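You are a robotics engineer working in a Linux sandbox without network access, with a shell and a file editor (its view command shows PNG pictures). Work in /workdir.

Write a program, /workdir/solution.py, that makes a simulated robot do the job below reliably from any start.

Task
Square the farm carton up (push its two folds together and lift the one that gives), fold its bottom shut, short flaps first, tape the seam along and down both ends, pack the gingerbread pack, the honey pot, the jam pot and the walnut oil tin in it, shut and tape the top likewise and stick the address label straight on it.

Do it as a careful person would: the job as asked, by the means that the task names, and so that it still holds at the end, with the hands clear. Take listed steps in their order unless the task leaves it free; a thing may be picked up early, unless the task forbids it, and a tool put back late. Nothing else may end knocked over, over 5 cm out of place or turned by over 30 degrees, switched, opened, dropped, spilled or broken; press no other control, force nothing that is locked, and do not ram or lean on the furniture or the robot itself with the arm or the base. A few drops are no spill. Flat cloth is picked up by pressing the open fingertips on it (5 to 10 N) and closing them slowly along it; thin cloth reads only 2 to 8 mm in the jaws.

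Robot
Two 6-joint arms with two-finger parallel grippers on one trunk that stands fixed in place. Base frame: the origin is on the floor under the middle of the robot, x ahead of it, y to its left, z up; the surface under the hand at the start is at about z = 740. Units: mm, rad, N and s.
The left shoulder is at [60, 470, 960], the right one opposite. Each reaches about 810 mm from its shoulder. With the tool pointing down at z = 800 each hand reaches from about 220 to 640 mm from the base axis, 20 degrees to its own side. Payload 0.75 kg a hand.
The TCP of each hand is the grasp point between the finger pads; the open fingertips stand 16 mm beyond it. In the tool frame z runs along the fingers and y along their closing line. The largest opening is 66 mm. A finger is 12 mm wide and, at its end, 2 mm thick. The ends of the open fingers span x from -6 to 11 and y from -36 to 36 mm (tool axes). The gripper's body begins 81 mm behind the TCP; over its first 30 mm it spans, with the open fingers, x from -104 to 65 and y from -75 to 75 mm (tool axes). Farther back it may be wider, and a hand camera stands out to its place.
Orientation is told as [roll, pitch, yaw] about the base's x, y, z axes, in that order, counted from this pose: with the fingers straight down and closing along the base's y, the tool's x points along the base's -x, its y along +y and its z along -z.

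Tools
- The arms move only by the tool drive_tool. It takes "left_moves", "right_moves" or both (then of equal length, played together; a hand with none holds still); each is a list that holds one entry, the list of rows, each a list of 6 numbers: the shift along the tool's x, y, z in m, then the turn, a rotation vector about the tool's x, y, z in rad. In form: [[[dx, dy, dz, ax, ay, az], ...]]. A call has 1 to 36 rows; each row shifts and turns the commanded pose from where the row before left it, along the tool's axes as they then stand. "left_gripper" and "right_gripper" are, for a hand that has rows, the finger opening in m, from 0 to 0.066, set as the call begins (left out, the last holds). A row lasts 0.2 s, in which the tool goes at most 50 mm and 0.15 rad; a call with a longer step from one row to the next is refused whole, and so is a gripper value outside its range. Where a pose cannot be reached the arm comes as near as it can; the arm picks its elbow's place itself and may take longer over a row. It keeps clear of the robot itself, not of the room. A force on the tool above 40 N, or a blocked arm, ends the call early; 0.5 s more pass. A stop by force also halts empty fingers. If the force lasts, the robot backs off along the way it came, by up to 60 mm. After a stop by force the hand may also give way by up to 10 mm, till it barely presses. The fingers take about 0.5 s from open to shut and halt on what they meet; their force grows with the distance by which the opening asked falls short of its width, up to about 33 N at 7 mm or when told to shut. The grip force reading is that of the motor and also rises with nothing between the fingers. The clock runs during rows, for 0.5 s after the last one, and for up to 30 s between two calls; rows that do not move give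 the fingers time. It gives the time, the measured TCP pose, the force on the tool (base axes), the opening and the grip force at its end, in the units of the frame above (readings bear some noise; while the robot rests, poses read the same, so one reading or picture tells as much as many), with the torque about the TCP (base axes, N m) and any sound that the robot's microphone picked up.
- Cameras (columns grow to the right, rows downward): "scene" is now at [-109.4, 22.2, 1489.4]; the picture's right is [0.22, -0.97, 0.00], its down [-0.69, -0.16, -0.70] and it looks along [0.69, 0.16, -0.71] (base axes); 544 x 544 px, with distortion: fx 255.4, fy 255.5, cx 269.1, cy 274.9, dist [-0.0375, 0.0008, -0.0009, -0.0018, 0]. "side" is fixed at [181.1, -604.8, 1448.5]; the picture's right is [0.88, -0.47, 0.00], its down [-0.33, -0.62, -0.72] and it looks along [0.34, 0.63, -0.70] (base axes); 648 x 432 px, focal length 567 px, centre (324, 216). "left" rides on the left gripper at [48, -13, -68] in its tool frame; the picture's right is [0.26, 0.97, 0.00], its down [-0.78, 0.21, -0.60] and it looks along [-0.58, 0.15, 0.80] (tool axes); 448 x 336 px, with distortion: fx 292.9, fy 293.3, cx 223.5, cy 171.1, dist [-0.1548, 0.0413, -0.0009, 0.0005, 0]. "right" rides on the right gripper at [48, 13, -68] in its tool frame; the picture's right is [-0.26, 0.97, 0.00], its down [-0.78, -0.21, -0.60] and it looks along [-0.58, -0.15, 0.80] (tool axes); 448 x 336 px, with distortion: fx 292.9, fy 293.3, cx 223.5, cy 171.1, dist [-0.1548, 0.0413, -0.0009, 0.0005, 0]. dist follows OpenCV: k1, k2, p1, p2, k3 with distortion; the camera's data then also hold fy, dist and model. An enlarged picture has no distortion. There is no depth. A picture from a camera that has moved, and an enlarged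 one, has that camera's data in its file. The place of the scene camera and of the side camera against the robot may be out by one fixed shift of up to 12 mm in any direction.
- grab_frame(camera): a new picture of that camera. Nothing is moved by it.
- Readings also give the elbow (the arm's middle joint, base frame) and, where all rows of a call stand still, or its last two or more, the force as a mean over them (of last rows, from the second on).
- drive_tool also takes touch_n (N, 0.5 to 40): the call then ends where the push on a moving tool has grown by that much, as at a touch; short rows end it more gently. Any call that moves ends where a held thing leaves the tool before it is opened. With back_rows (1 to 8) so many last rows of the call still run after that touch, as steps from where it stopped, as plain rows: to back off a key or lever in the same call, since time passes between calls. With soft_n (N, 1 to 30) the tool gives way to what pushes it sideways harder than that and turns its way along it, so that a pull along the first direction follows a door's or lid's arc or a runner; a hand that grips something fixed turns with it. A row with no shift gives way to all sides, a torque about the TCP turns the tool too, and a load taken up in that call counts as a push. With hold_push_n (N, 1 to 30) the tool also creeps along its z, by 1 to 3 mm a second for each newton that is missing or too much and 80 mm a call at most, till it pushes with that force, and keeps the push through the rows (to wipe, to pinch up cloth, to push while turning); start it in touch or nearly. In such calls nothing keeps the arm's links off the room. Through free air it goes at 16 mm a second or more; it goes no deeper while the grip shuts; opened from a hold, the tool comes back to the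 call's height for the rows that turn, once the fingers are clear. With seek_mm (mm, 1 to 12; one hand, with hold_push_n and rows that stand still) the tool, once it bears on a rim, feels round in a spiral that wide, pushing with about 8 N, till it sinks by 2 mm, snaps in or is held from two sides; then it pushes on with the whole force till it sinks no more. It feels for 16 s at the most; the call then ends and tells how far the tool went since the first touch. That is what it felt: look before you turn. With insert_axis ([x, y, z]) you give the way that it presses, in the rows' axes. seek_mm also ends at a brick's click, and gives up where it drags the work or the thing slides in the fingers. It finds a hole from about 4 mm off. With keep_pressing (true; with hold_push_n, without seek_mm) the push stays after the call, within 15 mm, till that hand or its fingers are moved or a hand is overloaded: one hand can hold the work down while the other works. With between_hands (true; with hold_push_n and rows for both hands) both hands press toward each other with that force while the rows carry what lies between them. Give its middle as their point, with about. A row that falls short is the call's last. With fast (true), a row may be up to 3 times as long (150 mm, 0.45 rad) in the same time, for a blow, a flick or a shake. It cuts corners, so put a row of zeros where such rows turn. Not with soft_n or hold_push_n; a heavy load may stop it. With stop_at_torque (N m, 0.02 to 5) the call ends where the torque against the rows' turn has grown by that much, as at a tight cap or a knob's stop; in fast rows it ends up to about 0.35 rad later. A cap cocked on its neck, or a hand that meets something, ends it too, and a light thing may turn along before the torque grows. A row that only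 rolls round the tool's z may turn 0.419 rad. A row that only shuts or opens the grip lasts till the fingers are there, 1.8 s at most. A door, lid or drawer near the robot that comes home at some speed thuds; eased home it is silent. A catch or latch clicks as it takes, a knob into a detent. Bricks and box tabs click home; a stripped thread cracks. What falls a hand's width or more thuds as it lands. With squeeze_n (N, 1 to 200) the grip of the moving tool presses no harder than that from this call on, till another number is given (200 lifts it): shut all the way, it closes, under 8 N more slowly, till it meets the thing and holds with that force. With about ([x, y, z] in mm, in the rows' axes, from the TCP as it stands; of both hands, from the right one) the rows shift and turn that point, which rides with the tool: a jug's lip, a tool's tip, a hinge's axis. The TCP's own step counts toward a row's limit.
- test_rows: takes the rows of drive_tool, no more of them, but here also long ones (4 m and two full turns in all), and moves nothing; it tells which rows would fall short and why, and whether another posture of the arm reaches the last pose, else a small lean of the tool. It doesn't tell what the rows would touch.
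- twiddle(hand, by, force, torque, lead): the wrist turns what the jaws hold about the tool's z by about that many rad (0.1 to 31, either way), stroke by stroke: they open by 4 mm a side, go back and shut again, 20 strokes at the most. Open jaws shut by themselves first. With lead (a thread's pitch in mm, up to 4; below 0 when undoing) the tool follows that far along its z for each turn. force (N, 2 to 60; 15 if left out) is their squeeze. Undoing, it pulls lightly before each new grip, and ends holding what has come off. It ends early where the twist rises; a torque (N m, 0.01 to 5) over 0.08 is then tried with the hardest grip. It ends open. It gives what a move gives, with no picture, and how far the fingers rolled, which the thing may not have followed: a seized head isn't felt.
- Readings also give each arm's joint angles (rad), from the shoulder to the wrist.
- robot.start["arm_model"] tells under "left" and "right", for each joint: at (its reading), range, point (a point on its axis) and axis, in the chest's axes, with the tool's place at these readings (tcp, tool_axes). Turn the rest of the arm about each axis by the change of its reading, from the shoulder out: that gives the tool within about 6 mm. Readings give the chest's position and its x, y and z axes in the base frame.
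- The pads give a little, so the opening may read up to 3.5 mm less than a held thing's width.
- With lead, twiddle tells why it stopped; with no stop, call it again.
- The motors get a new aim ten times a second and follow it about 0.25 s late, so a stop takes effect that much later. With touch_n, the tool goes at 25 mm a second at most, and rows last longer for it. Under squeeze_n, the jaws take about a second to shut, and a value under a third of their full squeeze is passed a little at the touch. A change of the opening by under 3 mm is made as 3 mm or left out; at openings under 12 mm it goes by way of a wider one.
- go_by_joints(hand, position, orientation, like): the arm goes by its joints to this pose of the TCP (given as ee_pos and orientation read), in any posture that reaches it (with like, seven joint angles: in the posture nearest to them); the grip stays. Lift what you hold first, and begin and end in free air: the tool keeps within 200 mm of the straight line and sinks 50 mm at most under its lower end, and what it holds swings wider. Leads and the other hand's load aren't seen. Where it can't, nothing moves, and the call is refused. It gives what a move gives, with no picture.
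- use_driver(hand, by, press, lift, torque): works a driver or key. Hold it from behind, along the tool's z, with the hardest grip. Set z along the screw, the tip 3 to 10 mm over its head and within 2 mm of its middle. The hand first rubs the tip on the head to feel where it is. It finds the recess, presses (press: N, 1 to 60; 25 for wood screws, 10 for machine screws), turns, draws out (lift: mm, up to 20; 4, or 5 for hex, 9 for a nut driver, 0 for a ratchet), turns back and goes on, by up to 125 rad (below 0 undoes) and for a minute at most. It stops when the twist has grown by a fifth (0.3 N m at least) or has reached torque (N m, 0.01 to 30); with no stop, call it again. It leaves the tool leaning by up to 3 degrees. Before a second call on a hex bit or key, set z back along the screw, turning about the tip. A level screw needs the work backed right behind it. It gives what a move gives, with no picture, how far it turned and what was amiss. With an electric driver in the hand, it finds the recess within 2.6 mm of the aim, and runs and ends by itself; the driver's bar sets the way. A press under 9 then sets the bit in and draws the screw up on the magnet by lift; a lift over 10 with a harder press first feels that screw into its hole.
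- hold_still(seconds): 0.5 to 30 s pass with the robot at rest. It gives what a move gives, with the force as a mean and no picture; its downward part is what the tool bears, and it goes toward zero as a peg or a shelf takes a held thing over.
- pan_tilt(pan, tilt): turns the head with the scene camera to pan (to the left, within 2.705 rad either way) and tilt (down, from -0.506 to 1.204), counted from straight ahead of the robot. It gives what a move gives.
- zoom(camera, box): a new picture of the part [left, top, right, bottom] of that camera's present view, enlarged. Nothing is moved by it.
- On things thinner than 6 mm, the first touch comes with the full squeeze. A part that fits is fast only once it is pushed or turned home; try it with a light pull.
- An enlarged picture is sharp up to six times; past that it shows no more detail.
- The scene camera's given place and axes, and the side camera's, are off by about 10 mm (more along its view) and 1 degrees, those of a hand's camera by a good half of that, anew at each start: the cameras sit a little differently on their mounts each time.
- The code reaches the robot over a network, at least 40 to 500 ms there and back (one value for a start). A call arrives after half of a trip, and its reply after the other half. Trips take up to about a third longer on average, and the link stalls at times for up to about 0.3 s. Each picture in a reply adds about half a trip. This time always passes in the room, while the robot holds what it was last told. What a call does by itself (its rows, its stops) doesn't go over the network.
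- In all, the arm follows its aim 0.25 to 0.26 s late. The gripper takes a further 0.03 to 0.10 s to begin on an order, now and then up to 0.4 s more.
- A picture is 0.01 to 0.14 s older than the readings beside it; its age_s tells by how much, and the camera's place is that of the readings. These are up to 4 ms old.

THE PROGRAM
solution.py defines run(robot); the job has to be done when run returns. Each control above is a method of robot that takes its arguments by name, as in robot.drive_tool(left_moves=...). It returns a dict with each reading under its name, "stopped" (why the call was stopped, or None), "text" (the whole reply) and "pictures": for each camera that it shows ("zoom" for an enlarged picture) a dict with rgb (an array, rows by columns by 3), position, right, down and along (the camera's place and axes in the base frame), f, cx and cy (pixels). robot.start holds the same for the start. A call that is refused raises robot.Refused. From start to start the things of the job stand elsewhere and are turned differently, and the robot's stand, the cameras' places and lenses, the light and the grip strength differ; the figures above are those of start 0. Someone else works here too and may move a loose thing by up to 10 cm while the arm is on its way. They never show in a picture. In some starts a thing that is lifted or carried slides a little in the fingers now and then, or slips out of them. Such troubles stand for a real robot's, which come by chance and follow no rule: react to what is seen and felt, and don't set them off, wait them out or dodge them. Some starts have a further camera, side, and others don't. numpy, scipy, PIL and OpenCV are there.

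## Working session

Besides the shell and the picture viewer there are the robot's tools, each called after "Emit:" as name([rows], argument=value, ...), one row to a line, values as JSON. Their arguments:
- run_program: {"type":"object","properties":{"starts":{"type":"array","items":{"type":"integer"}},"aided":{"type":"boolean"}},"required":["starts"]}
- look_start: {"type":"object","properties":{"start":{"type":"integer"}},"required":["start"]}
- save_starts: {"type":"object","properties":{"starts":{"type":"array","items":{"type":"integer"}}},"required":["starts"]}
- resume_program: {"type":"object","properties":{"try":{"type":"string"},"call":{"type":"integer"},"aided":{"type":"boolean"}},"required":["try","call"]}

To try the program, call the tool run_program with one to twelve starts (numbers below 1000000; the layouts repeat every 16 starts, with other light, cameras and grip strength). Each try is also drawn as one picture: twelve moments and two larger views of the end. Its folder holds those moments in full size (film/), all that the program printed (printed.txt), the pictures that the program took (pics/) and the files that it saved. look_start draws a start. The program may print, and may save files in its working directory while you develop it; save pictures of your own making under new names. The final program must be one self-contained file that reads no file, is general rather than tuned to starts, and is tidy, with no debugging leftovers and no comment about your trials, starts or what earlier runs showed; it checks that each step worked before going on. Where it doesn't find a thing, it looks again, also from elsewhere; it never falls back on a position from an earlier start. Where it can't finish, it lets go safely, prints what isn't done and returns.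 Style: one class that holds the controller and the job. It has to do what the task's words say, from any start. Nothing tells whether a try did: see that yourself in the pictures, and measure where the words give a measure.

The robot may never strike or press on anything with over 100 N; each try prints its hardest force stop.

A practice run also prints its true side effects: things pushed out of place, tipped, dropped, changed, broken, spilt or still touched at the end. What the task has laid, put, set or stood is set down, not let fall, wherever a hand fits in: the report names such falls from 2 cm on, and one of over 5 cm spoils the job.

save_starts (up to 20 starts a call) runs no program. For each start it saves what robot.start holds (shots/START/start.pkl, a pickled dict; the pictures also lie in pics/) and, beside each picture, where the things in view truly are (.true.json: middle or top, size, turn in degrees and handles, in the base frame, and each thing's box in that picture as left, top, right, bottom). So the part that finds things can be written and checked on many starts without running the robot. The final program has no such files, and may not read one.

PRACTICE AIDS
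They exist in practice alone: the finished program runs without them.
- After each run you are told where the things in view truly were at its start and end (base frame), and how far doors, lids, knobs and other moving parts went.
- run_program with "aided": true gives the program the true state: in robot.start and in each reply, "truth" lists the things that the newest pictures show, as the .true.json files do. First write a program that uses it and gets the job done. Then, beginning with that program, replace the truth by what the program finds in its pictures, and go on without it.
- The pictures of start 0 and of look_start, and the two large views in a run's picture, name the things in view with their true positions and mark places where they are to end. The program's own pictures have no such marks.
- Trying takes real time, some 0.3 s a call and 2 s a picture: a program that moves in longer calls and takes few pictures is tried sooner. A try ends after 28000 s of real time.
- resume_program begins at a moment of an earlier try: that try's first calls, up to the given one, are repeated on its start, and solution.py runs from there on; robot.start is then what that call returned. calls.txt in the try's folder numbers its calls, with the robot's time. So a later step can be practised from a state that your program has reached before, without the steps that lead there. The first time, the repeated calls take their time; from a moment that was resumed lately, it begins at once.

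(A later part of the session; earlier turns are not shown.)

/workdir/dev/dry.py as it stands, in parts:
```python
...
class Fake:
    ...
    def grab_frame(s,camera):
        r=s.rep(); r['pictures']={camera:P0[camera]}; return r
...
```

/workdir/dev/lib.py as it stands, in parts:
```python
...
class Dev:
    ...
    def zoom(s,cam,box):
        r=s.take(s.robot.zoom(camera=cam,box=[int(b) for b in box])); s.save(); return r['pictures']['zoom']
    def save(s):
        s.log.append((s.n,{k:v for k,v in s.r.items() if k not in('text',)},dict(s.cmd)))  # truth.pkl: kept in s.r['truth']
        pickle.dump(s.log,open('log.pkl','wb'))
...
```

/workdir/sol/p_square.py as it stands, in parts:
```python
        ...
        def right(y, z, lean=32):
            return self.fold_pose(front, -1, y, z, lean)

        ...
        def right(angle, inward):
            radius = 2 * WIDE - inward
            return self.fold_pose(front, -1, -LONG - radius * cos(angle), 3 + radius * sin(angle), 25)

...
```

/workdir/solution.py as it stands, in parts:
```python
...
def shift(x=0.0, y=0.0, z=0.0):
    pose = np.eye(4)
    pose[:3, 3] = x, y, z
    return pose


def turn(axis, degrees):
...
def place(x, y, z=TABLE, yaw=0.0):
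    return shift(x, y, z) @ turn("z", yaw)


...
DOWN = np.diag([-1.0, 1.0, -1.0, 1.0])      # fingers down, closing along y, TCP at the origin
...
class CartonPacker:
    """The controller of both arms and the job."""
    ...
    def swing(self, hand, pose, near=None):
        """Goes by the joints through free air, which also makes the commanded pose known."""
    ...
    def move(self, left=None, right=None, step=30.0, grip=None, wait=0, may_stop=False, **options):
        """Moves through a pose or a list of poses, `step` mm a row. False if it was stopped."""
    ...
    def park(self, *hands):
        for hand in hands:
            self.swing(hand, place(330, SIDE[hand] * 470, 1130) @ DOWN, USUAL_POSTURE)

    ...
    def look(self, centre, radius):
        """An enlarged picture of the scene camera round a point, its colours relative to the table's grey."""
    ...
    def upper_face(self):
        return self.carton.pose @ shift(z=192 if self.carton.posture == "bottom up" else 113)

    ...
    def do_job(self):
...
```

View /workdir/tmp/m.png

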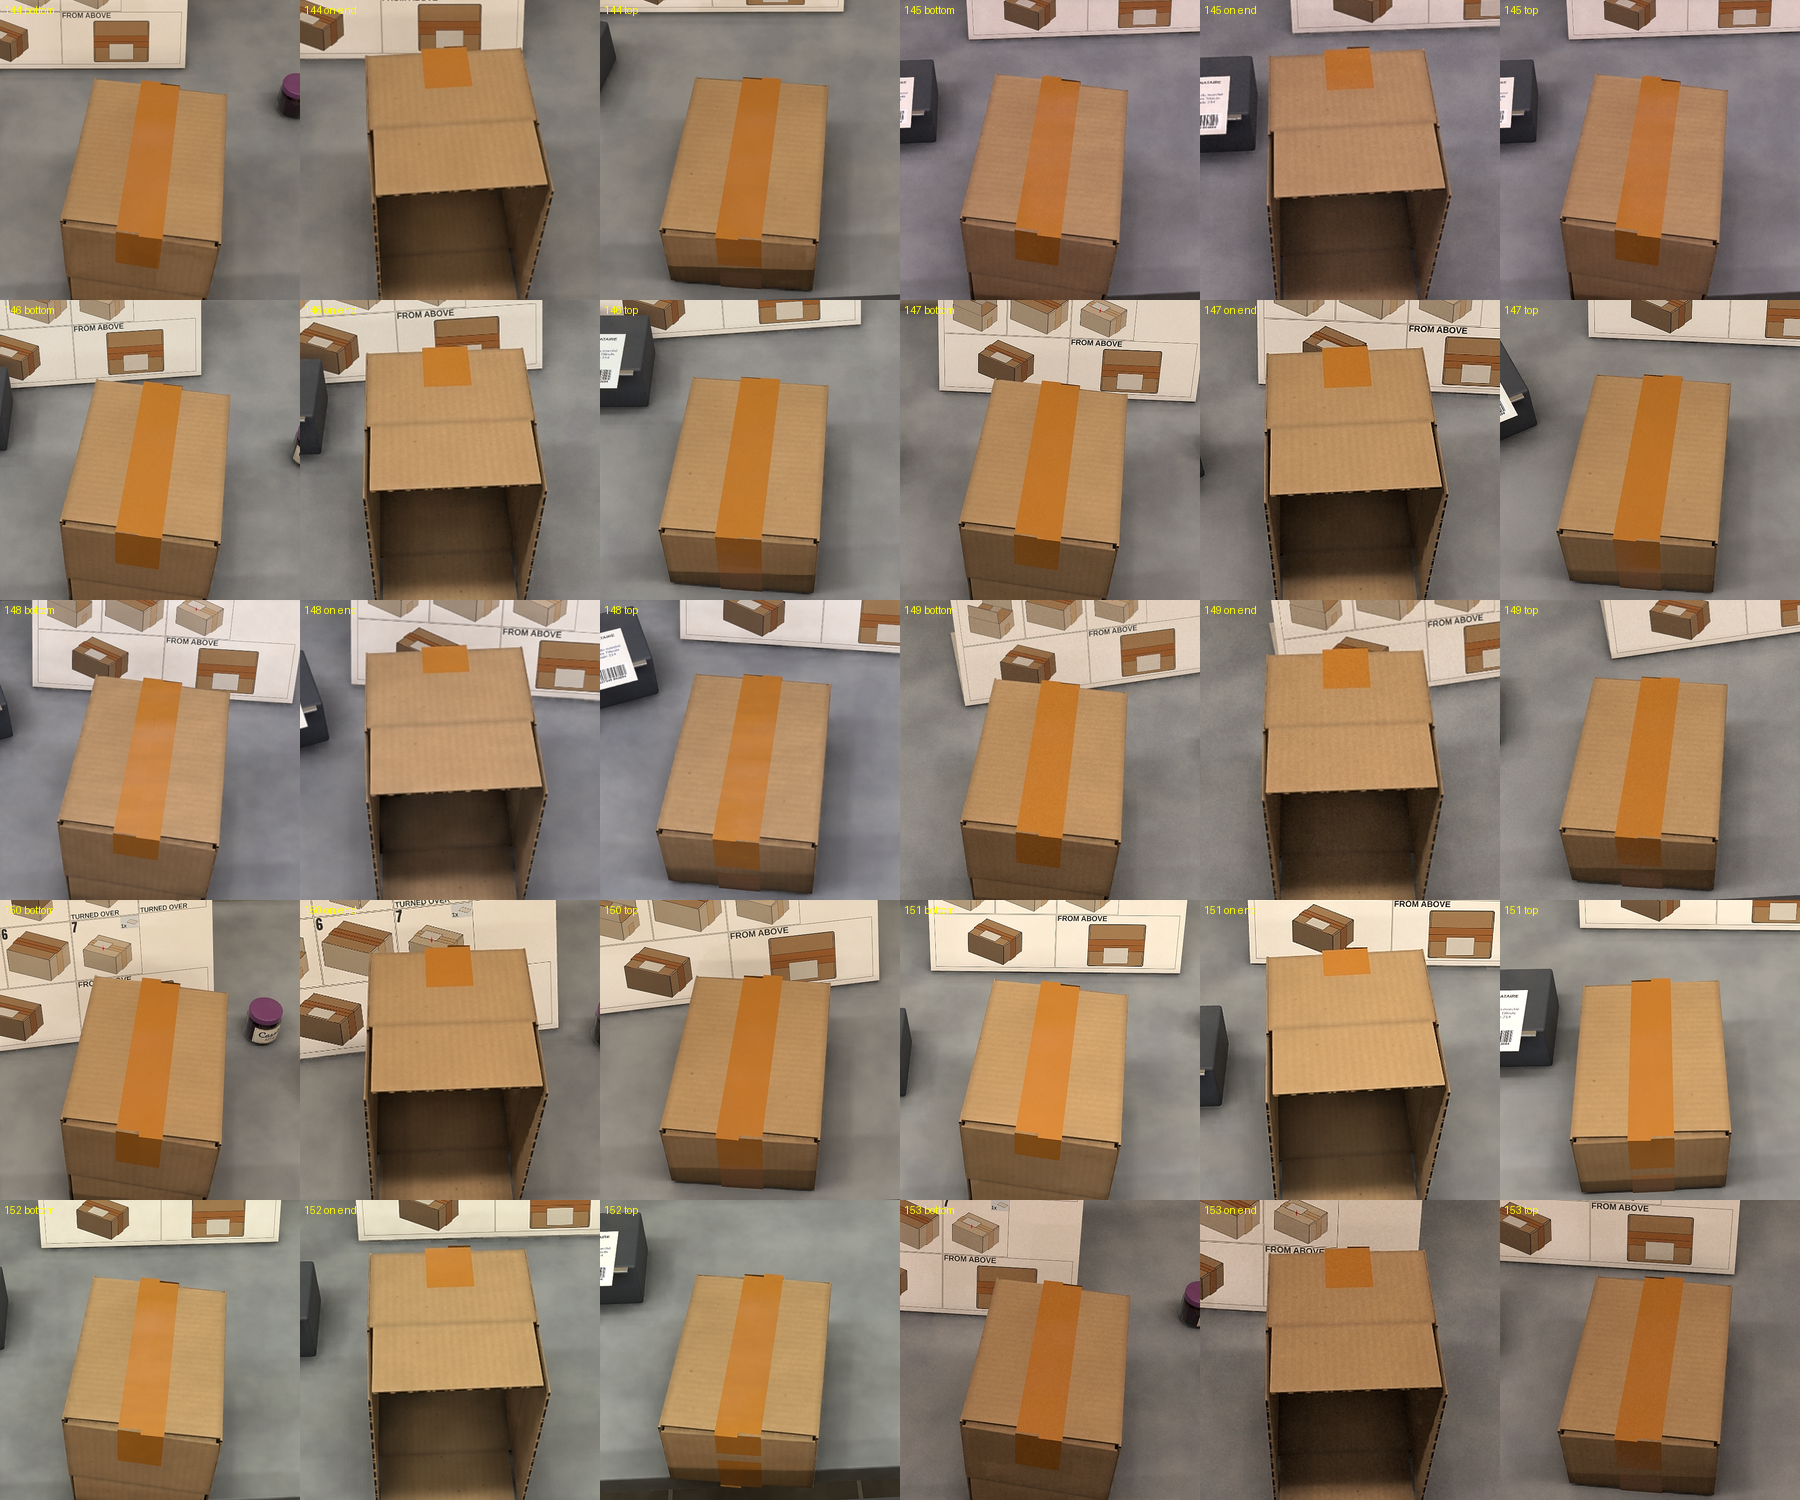

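```bash
cd /workdir
cat sol/[a-y]_*.py > solution.py; cat >> solution.py <<'E'

def run(robot):
    s = CartonPacker(robot)
    top = place(362, -6, 855, -9)
    s.look(top[:3, 3], 170)
    p = top @ shift(150, -50, 35) @ turn('z', 180) @ turn('y', -25) @ turn('x', -25) @ DOWN
    s.swing('right', shift(-40, -60, 110) @ p, (0.5, 0.8, 1, 0.7, 1.4, -2.4))
    s.move(right=p, may_stop=True)
    robot.grab_frame(camera='right')
E
grep -n "    def look(" -A16 solution.py; grep -n "def aim_head" -A12 solution.py; for r in runs/173_start*; do echo $r $(tail -1 $r/calls.txt); done
```

```text
831:    def look(self, centre, radius):
832-        """An enlarged picture of the scene camera round a point, its colours relative to the table's grey."""
833-        view = true_view(self.errors, self.scene)
834-        size = view["rgb"].shape[1::-1]
835-        half = min(int(radius * view["f"] / apply(inv(view["pose"]), centre)[2]), min(size) // 2)
836-        u, v = np.clip(project(view, centre), half, np.subtract(size, half)).astype(int).tolist()
837-        picture = self.call("zoom", camera="scene", box=[u - half, v - half, u + half, v + half])["pictures"]["zoom"]
838-        colours = cv2.GaussianBlur(picture["rgb"].astype(np.float32), (0, 0), 0.7) / self.grey
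839-        return true_view(self.errors, dict(picture, rgb=colours))
840-
841-    def look_from_hand(self, hand, y):
842-        """The same from a hand's camera, held high over the table at `y`."""
843-        self.swing(hand, place(320, y, 1110) @ turn("y", 14) @ DOWN, USUAL_POSTURE)
844-        self.grip(**{hand: 66})
845-        height, width = self.call("grab_frame", camera=hand)["pictures"][hand]["rgb"].shape[:2]
846-        picture = self.call("zoom", camera=hand, box=[0, 0, width, height])["pictures"]["zoom"]
847-        correction = self.pose(hand) @ inv(arm_frames(hand, self.measured_joints(hand))[1])
853:    def aim_head(self):
854-        """Turns the head to the table, where it stays."""
855-        self.call("pan_tilt", pan=-0.05, tilt=0.9)
856-        self.park(*SIDE)
857-        self.scene = self.call("grab_frame", camera="scene")["pictures"]["scene"]
858-        self.grey = table_grey(self.look((420, 0, TABLE), 500))
859-
860-    def match_fingers(self, hand, joints, width, picture, reach):
861-        """Points on the outline of the fingers (tool frame), the way out and where they are seen; or None."""
862-        picture, tool, faces = true_view(self.errors, picture), true_tool(self.errors, hand, joints), finger_ends(width)
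863-        *where, normals = outline(picture, apply(tool, faces), 3)
864-        points = between(faces, *where)
865-        points, normals = points[points[:, 2] > -12], normals[points[:, 2] > -12]
runs/173_start144 535 1068.7 s zoom
runs/173_start145 517 962.6 s zoom
runs/173_start146 539 1084.7 s zoom
runs/173_start147 564 1096.2 s zoom
runs/173_start148 511 953.0 s zoom
runs/173_start149 508 1081.7 s zoom
runs/173_start150 504 893.0 s zoom
runs/173_start151 513 973.7 s zoom
runs/173_start152 531 1000.8 s zoom
runs/173_start153 524 962.7 s zoom
```

```bash
cd /workdir; sed -i "s/^    s.look(top\[:3, 3\], 170)$/    s.scene = robot.grab_frame(camera='scene')['pictures']['scene']; s.look(top[:3, 3], 170)/" solution.py; tail -9 solution.py
```

```text
def run(robot):
    s = CartonPacker(robot)
    top = place(362, -6, 855, -9)
    s.scene = robot.grab_frame(camera='scene')['pictures']['scene']; s.look(top[:3, 3], 170)
    p = top @ shift(150, -50, 35) @ turn('z', 180) @ turn('y', -25) @ turn('x', -25) @ DOWN
    s.swing('right', shift(-40, -60, 110) @ p, (0.5, 0.8, 1, 0.7, 1.4, -2.4))
    s.move(right=p, may_stop=True)
    robot.grab_frame(camera='right')
```

Emit:
resume_program(try="173_start145", call=517)

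```text
start 145: the program ran to its end; ended at 968 s after 5 calls; force stops 0; side effects: none; picture: runs/174_start145/film.png
truly, at the start (base frame, mm): farm carton middle [450.0, -90.0, 742.0], turned -90.0 degrees; gingerbread pack middle [327.0, 157.0, 761.0], turned 119.0 degrees; farm carton inside top [400.0, -90.0, 823.0], turned -90.0 degrees; honey pot middle [379.0, -433.0, 769.0], turned -105.0 degrees; jam pot middle [498.0, -404.0, 769.0], turned 65.0 degrees; walnut oil tin middle [377.0, 294.0, 774.0], turned -36.0 degrees; address label middle [548.0, 150.0, 815.0], turned -90.0 degrees; farm carton left bottom flap middle [358.0, -60.0, 748.0], turned to 0.0 degrees (shut 90.0, open 0.0); farm carton left wall middle [450.0, -60.0, 748.0], turned to 2.0 degrees (shut 90.0, open 0.0); farm carton front bottom flap middle [354.0, -90.0, 742.0], turned to 0.0 degrees (shut 90.0, open 0.0); farm carton back bottom flap middle [354.0, -250.0, 751.0], turned to 0.0 degrees (shut 90.0, open 0.0); farm carton left top flap middle [542.0, -60.0, 748.0], turned to 0.0 degrees (shut 90.0, open 0.0); farm carton right bottom flap middle [358.0, -280.0, 745.0], turned to -0.0 degrees (shut 90.0, open 0.0); label feeder middle [581.0, 150.0, 777.0], turned -90.0 degrees; farm carton back wall middle [450.0, -250.0, 751.0], turned to 178.0 degrees (shut 90.0, open 0.0); farm carton front top flap middle [546.0, -90.0, 742.0], turned to 0.0 degrees (shut 90.0, open 0.0)
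truly, at the end (base frame, mm): farm carton middle [347.0, -87.0, 797.0], turned 171.0 degrees; gingerbread pack middle [412.0, -9.0, 768.0], turned -100.0 degrees; farm carton inside top [360.0, -6.0, 748.0], turned 171.0 degrees; honey pot middle [356.0, 24.0, 774.0], turned -96.0 degrees; jam pot middle [348.0, -38.0, 774.0], turned 72.0 degrees; walnut oil tin middle [293.0, 4.0, 782.0], turned -9.0 degrees; address label middle [359.0, 31.0, 855.0], turned -99.0 degrees; farm carton left top flap middle [427.0, -18.0, 849.0], turned to 90.0 degrees (shut 90.0, open 0.0); farm carton left wall middle [468.0, -23.0, 797.0], turned to 87.9 degrees (shut 90.0, open 0.0); farm carton front top flap middle [353.0, -46.0, 853.0], turned to 90.0 degrees (shut 90.0, open 0.0); farm carton left bottom flap middle [427.0, -18.0, 745.0], turned to 89.7 degrees (shut 90.0, open 0.0); farm carton back top flap middle [361.0, 36.0, 853.0], turned to 90.3 degrees (shut 90.0, open 0.0); farm carton front bottom flap middle [353.0, -46.0, 742.0], turned to 90.0 degrees (shut 90.0, open 0.0); farm carton back wall middle [367.0, 76.0, 797.0], turned to 92.1 degrees (shut 90.0, open 0.0); farm carton back bottom flap middle [361.0, 36.0, 742.0], turned to 90.0 degrees (shut 90.0, open 0.0); farm carton right top flap middle [287.0, 7.0, 849.0], turned to 90.0 degrees (shut 90.0, open 0.0)
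truly, parts that move: farm carton left bottom flap turns from 90 (shut) to 0 (open) degrees: 0 at the start, -0.4 to 113.1 on the way, 89.7 at the end; farm carton left wall turns from 90 (shut) to 0 (open) degrees: 2 at the start, 2 to 127.9 on the way, 87.9 at the end; farm carton front bottom flap turns from 90 (shut) to 0 (open) degrees: 0 at the start, -7.6 to 90.3 on the way, 90 at the end; farm carton back bottom flap turns from 90 (shut) to 0 (open) degrees: 0 at the start, -15.5 to 90.3 on the way, 90 at the end; farm carton left top flap turns from 90 (shut) to 0 (open) degrees: 0 at the start, -1 to 111 on the way, 90 at the end; farm carton right bottom flap turns from 90 (shut) to 0 (open) degrees: -0 at the start, -1 to 115.9 on the way, 89.7 at the end; farm carton back wall turns from 90 (shut) to 0 (open) degrees: 178 at the start, 52.1 to 178 on the way, 92.1 at the end; farm carton front top flap turns from 90 (shut) to 0 (open) degrees: 0 at the start, -97.4 to 90.3 on the way, 90 at the end
```

```bash
cd /workdir; ls runs/174_start145/pics; cat > tmp/far.py <<'E'
import glob,sys
from PIL import Image,ImageDraw
R=[r for r in sorted(glob.glob('runs/1[78]*_start*')) if int(r[5:8])>=int(sys.argv[1]) and glob.glob(r+'/pics/*right.png')]
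W=Image.new('RGB',(784*min(2,len(R)),336*(-(-len(R)//2))))
for k,r in enumerate(R):
    a=Image.open(sorted(glob.glob(r+'/pics/*zoom.png'))[-1]).convert('RGB').resize((336,336)); b=Image.open(sorted(glob.glob(r+'/pics/*right.png'))[-1]).convert('RGB')
    ImageDraw.Draw(a).text((4,4),r[-3:],fill=(255,255,0)); W.paste(a,(k%2*784,k//2*336)); W.paste(b,(k%2*784+336,k//2*336))
W.save('tmp/m.png')
E
python3 tmp/far.py 174
```

```text
574_zoom.json
574_zoom.png
575_scene.json
575_scene.png
576_zoom.json
576_zoom.png
579_right.json
579_right.png
```

View /workdir/tmp/m.png

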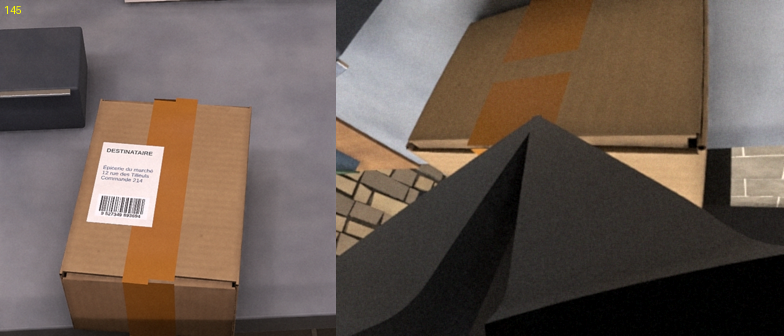

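```bash
cd /workdir; cp tmp/final_173.py solution.py; cat >> solution.py <<'E'


class Watched(CartonPacker):
    count = 0

    def call(self, control, **arguments):
        heard = len(self.heard)
        reply = super().call(control, **arguments)
        self.count += 1
        for line in self.heard[heard:]:
            if line[6:].replace("rip", "").replace("snap", "").strip(" ,"):
                print(f"[{self.count} {line}]", end=" ")
        if reply["stopped"]:
            print(f"[{self.count} stopped {reply['stopped'][:70]}]", end=" ")
        return reply

    def back_off(self):
        import sys
        print(f"[{self.count} back_off {str(sys.exc_info()[1])[:50]}]", end=" ")
        super().back_off()

    def tape(self, top):
        whole = super().tape(top)
        if not whole:
            print(f"[{self.count} tape not whole]", end=" ")
        return whole


def run(robot):
    s = Watched(robot)
    s.do_job()
    with suppress(Exception):
        top = s.upper_face()
        s.look(top[:3, 3] - (30, 0, 30), 190)
        p = top @ shift(145, -50, 35) @ turn('z', 180) @ turn('y', -25) @ turn('x', -25) @ DOWN
        s.swing('right', shift(-40, -60, 110) @ p, (0.5, 0.8, 1, 0.7, 1.4, -2.4))
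        s.move(right=p, may_stop=True)
        robot.grab_frame(camera='right')
        s.move(right=shift(-40, -60, 110) @ p)
        s.park('right')
E
cp solution.py tmp/watched_175.py; python3 -c "import ast;ast.parse(open('solution.py').read())"
python3 - <<'E'
import glob
for r in sorted(glob.glob('runs/173_start*')):
    N=sorted(int(f.split('/')[-1].split('_')[0]) for f in glob.glob(r+'/pics/*zoom.png'))
    print(r[-3:],' '.join(str(b-a) for a,b in zip(N,N[1:]) if a>62))
E
```

```text
144 1 1 1 1 1 2 1 1 1 2 1 4 13 1 1 4 12 1 5 21 5 20 1 4 38 18 14 13 22 6 16 1 3 7 3 6 15 8 8 6 3 1 1 11 17 9 1 3 13 1 3 12 1 4 12 1 3 13 15 10 1 3 7 3 5 14 8 7 7 3 1 1 1 8 15 21 1
145 1 1 1 1 1 2 1 1 1 5 5 4 13 1 1 4 12 1 5 21 1 4 40 18 14 13 23 6 16 1 3 6 4 5 13 6 8 7 3 1 1 11 17 8 1 3 13 1 3 13 1 3 13 1 3 13 15 10 1 3 6 4 6 12 8 7 6 3 1 2 1 8 14 22 1
146 1 1 1 1 1 2 1 1 1 1 2 1 4 13 1 1 4 13 1 1 3 12 1 5 20 1 1 3 12 1 1 4 37 18 14 13 22 6 16 1 3 6 4 5 15 7 8 7 3 1 1 10 18 8 1 3 13 1 3 13 1 3 13 1 3 12 15 11 1 3 6 3 7 12 5 8 6 3 1 1 1 8 15 22 1
147 1 1 1 1 1 2 1 1 1 2 1 4 13 1 1 4 13 1 1 3 13 1 1 1 4 12 1 5 20 4 19 1 5 35 18 13 14 22 5 16 1 3 7 3 6 16 8 7 7 3 1 1 11 17 8 1 3 13 1 3 13 1 3 13 1 3 12 15 11 1 3 6 3 5 14 7 7 7 3 1 1 1 8 15 21 1
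148 1 1 1 1 1 1 1 2 1 3 13 1 1 4 13 1 5 16 1 5 35 19 14 14 23 5 17 1 3 6 4 8 7 13 4 8 6 4 1 1 10 18 8 1 3 13 1 3 13 1 3 13 1 3 13 15 10 1 3 6 4 7 13 8 7 6 4 1 1 1 8 15 21 1
149 1 1 1 1 2 1 1 1 1 1 2 1 4 13 1 1 4 12 2 4 21 2 4 39 18 14 14 22 6 16 1 3 7 3 6 14 5 8 6 4 1 1 10 18 8 1 3 13 1 3 13 1 3 13 1 3 13 15 10 1 3 6 4 5 12 8 7 6 3 1 1 2 8 14 22 1
150 1 1 1 1 1 1 2 1 3 13 1 1 4 13 1 5 16 1 5 32 19 14 14 23 5 17 1 3 7 3 5 15 4 8 6 3 1 1 11 17 9 1 3 13 1 3 8 3 12 1 4 12 1 3 13 15 10 1 4 6 3 5 13 4 7 7 3 1 1 1 8 15 21 1
151 1 1 1 1 1 2 1 1 1 4 13 1 1 4 13 1 5 16 1 5 41 18 14 14 22 6 16 1 4 6 3 6 14 5 8 6 4 1 1 10 18 8 1 3 13 1 3 13 1 3 13 1 3 13 15 10 1 3 7 3 5 5 5 11 6 8 6 3 1 1 1 8 15 22 1
152 1 1 1 1 2 1 1 1 2 3 13 1 1 4 13 1 1 1 4 12 1 5 20 1 5 35 18 14 14 22 6 16 1 3 7 3 6 15 10 7 7 7 3 1 1 11 17 8 1 4 12 1 3 13 1 3 13 1 3 13 15 10 1 3 7 3 5 14 4 7 6 3 1 1 1 9 14 22 1
153 1 1 1 1 1 1 2 1 1 4 5 4 13 1 5 18 1 1 4 12 1 1 5 36 18 14 14 23 5 16 1 4 6 3 7 16 7 7 7 3 1 1 11 17 8 1 4 12 1 4 12 1 3 13 1 3 13 15 10 1 4 6 3 5 14 10 5 8 6 3 1 1 1 9 14 22 1
```

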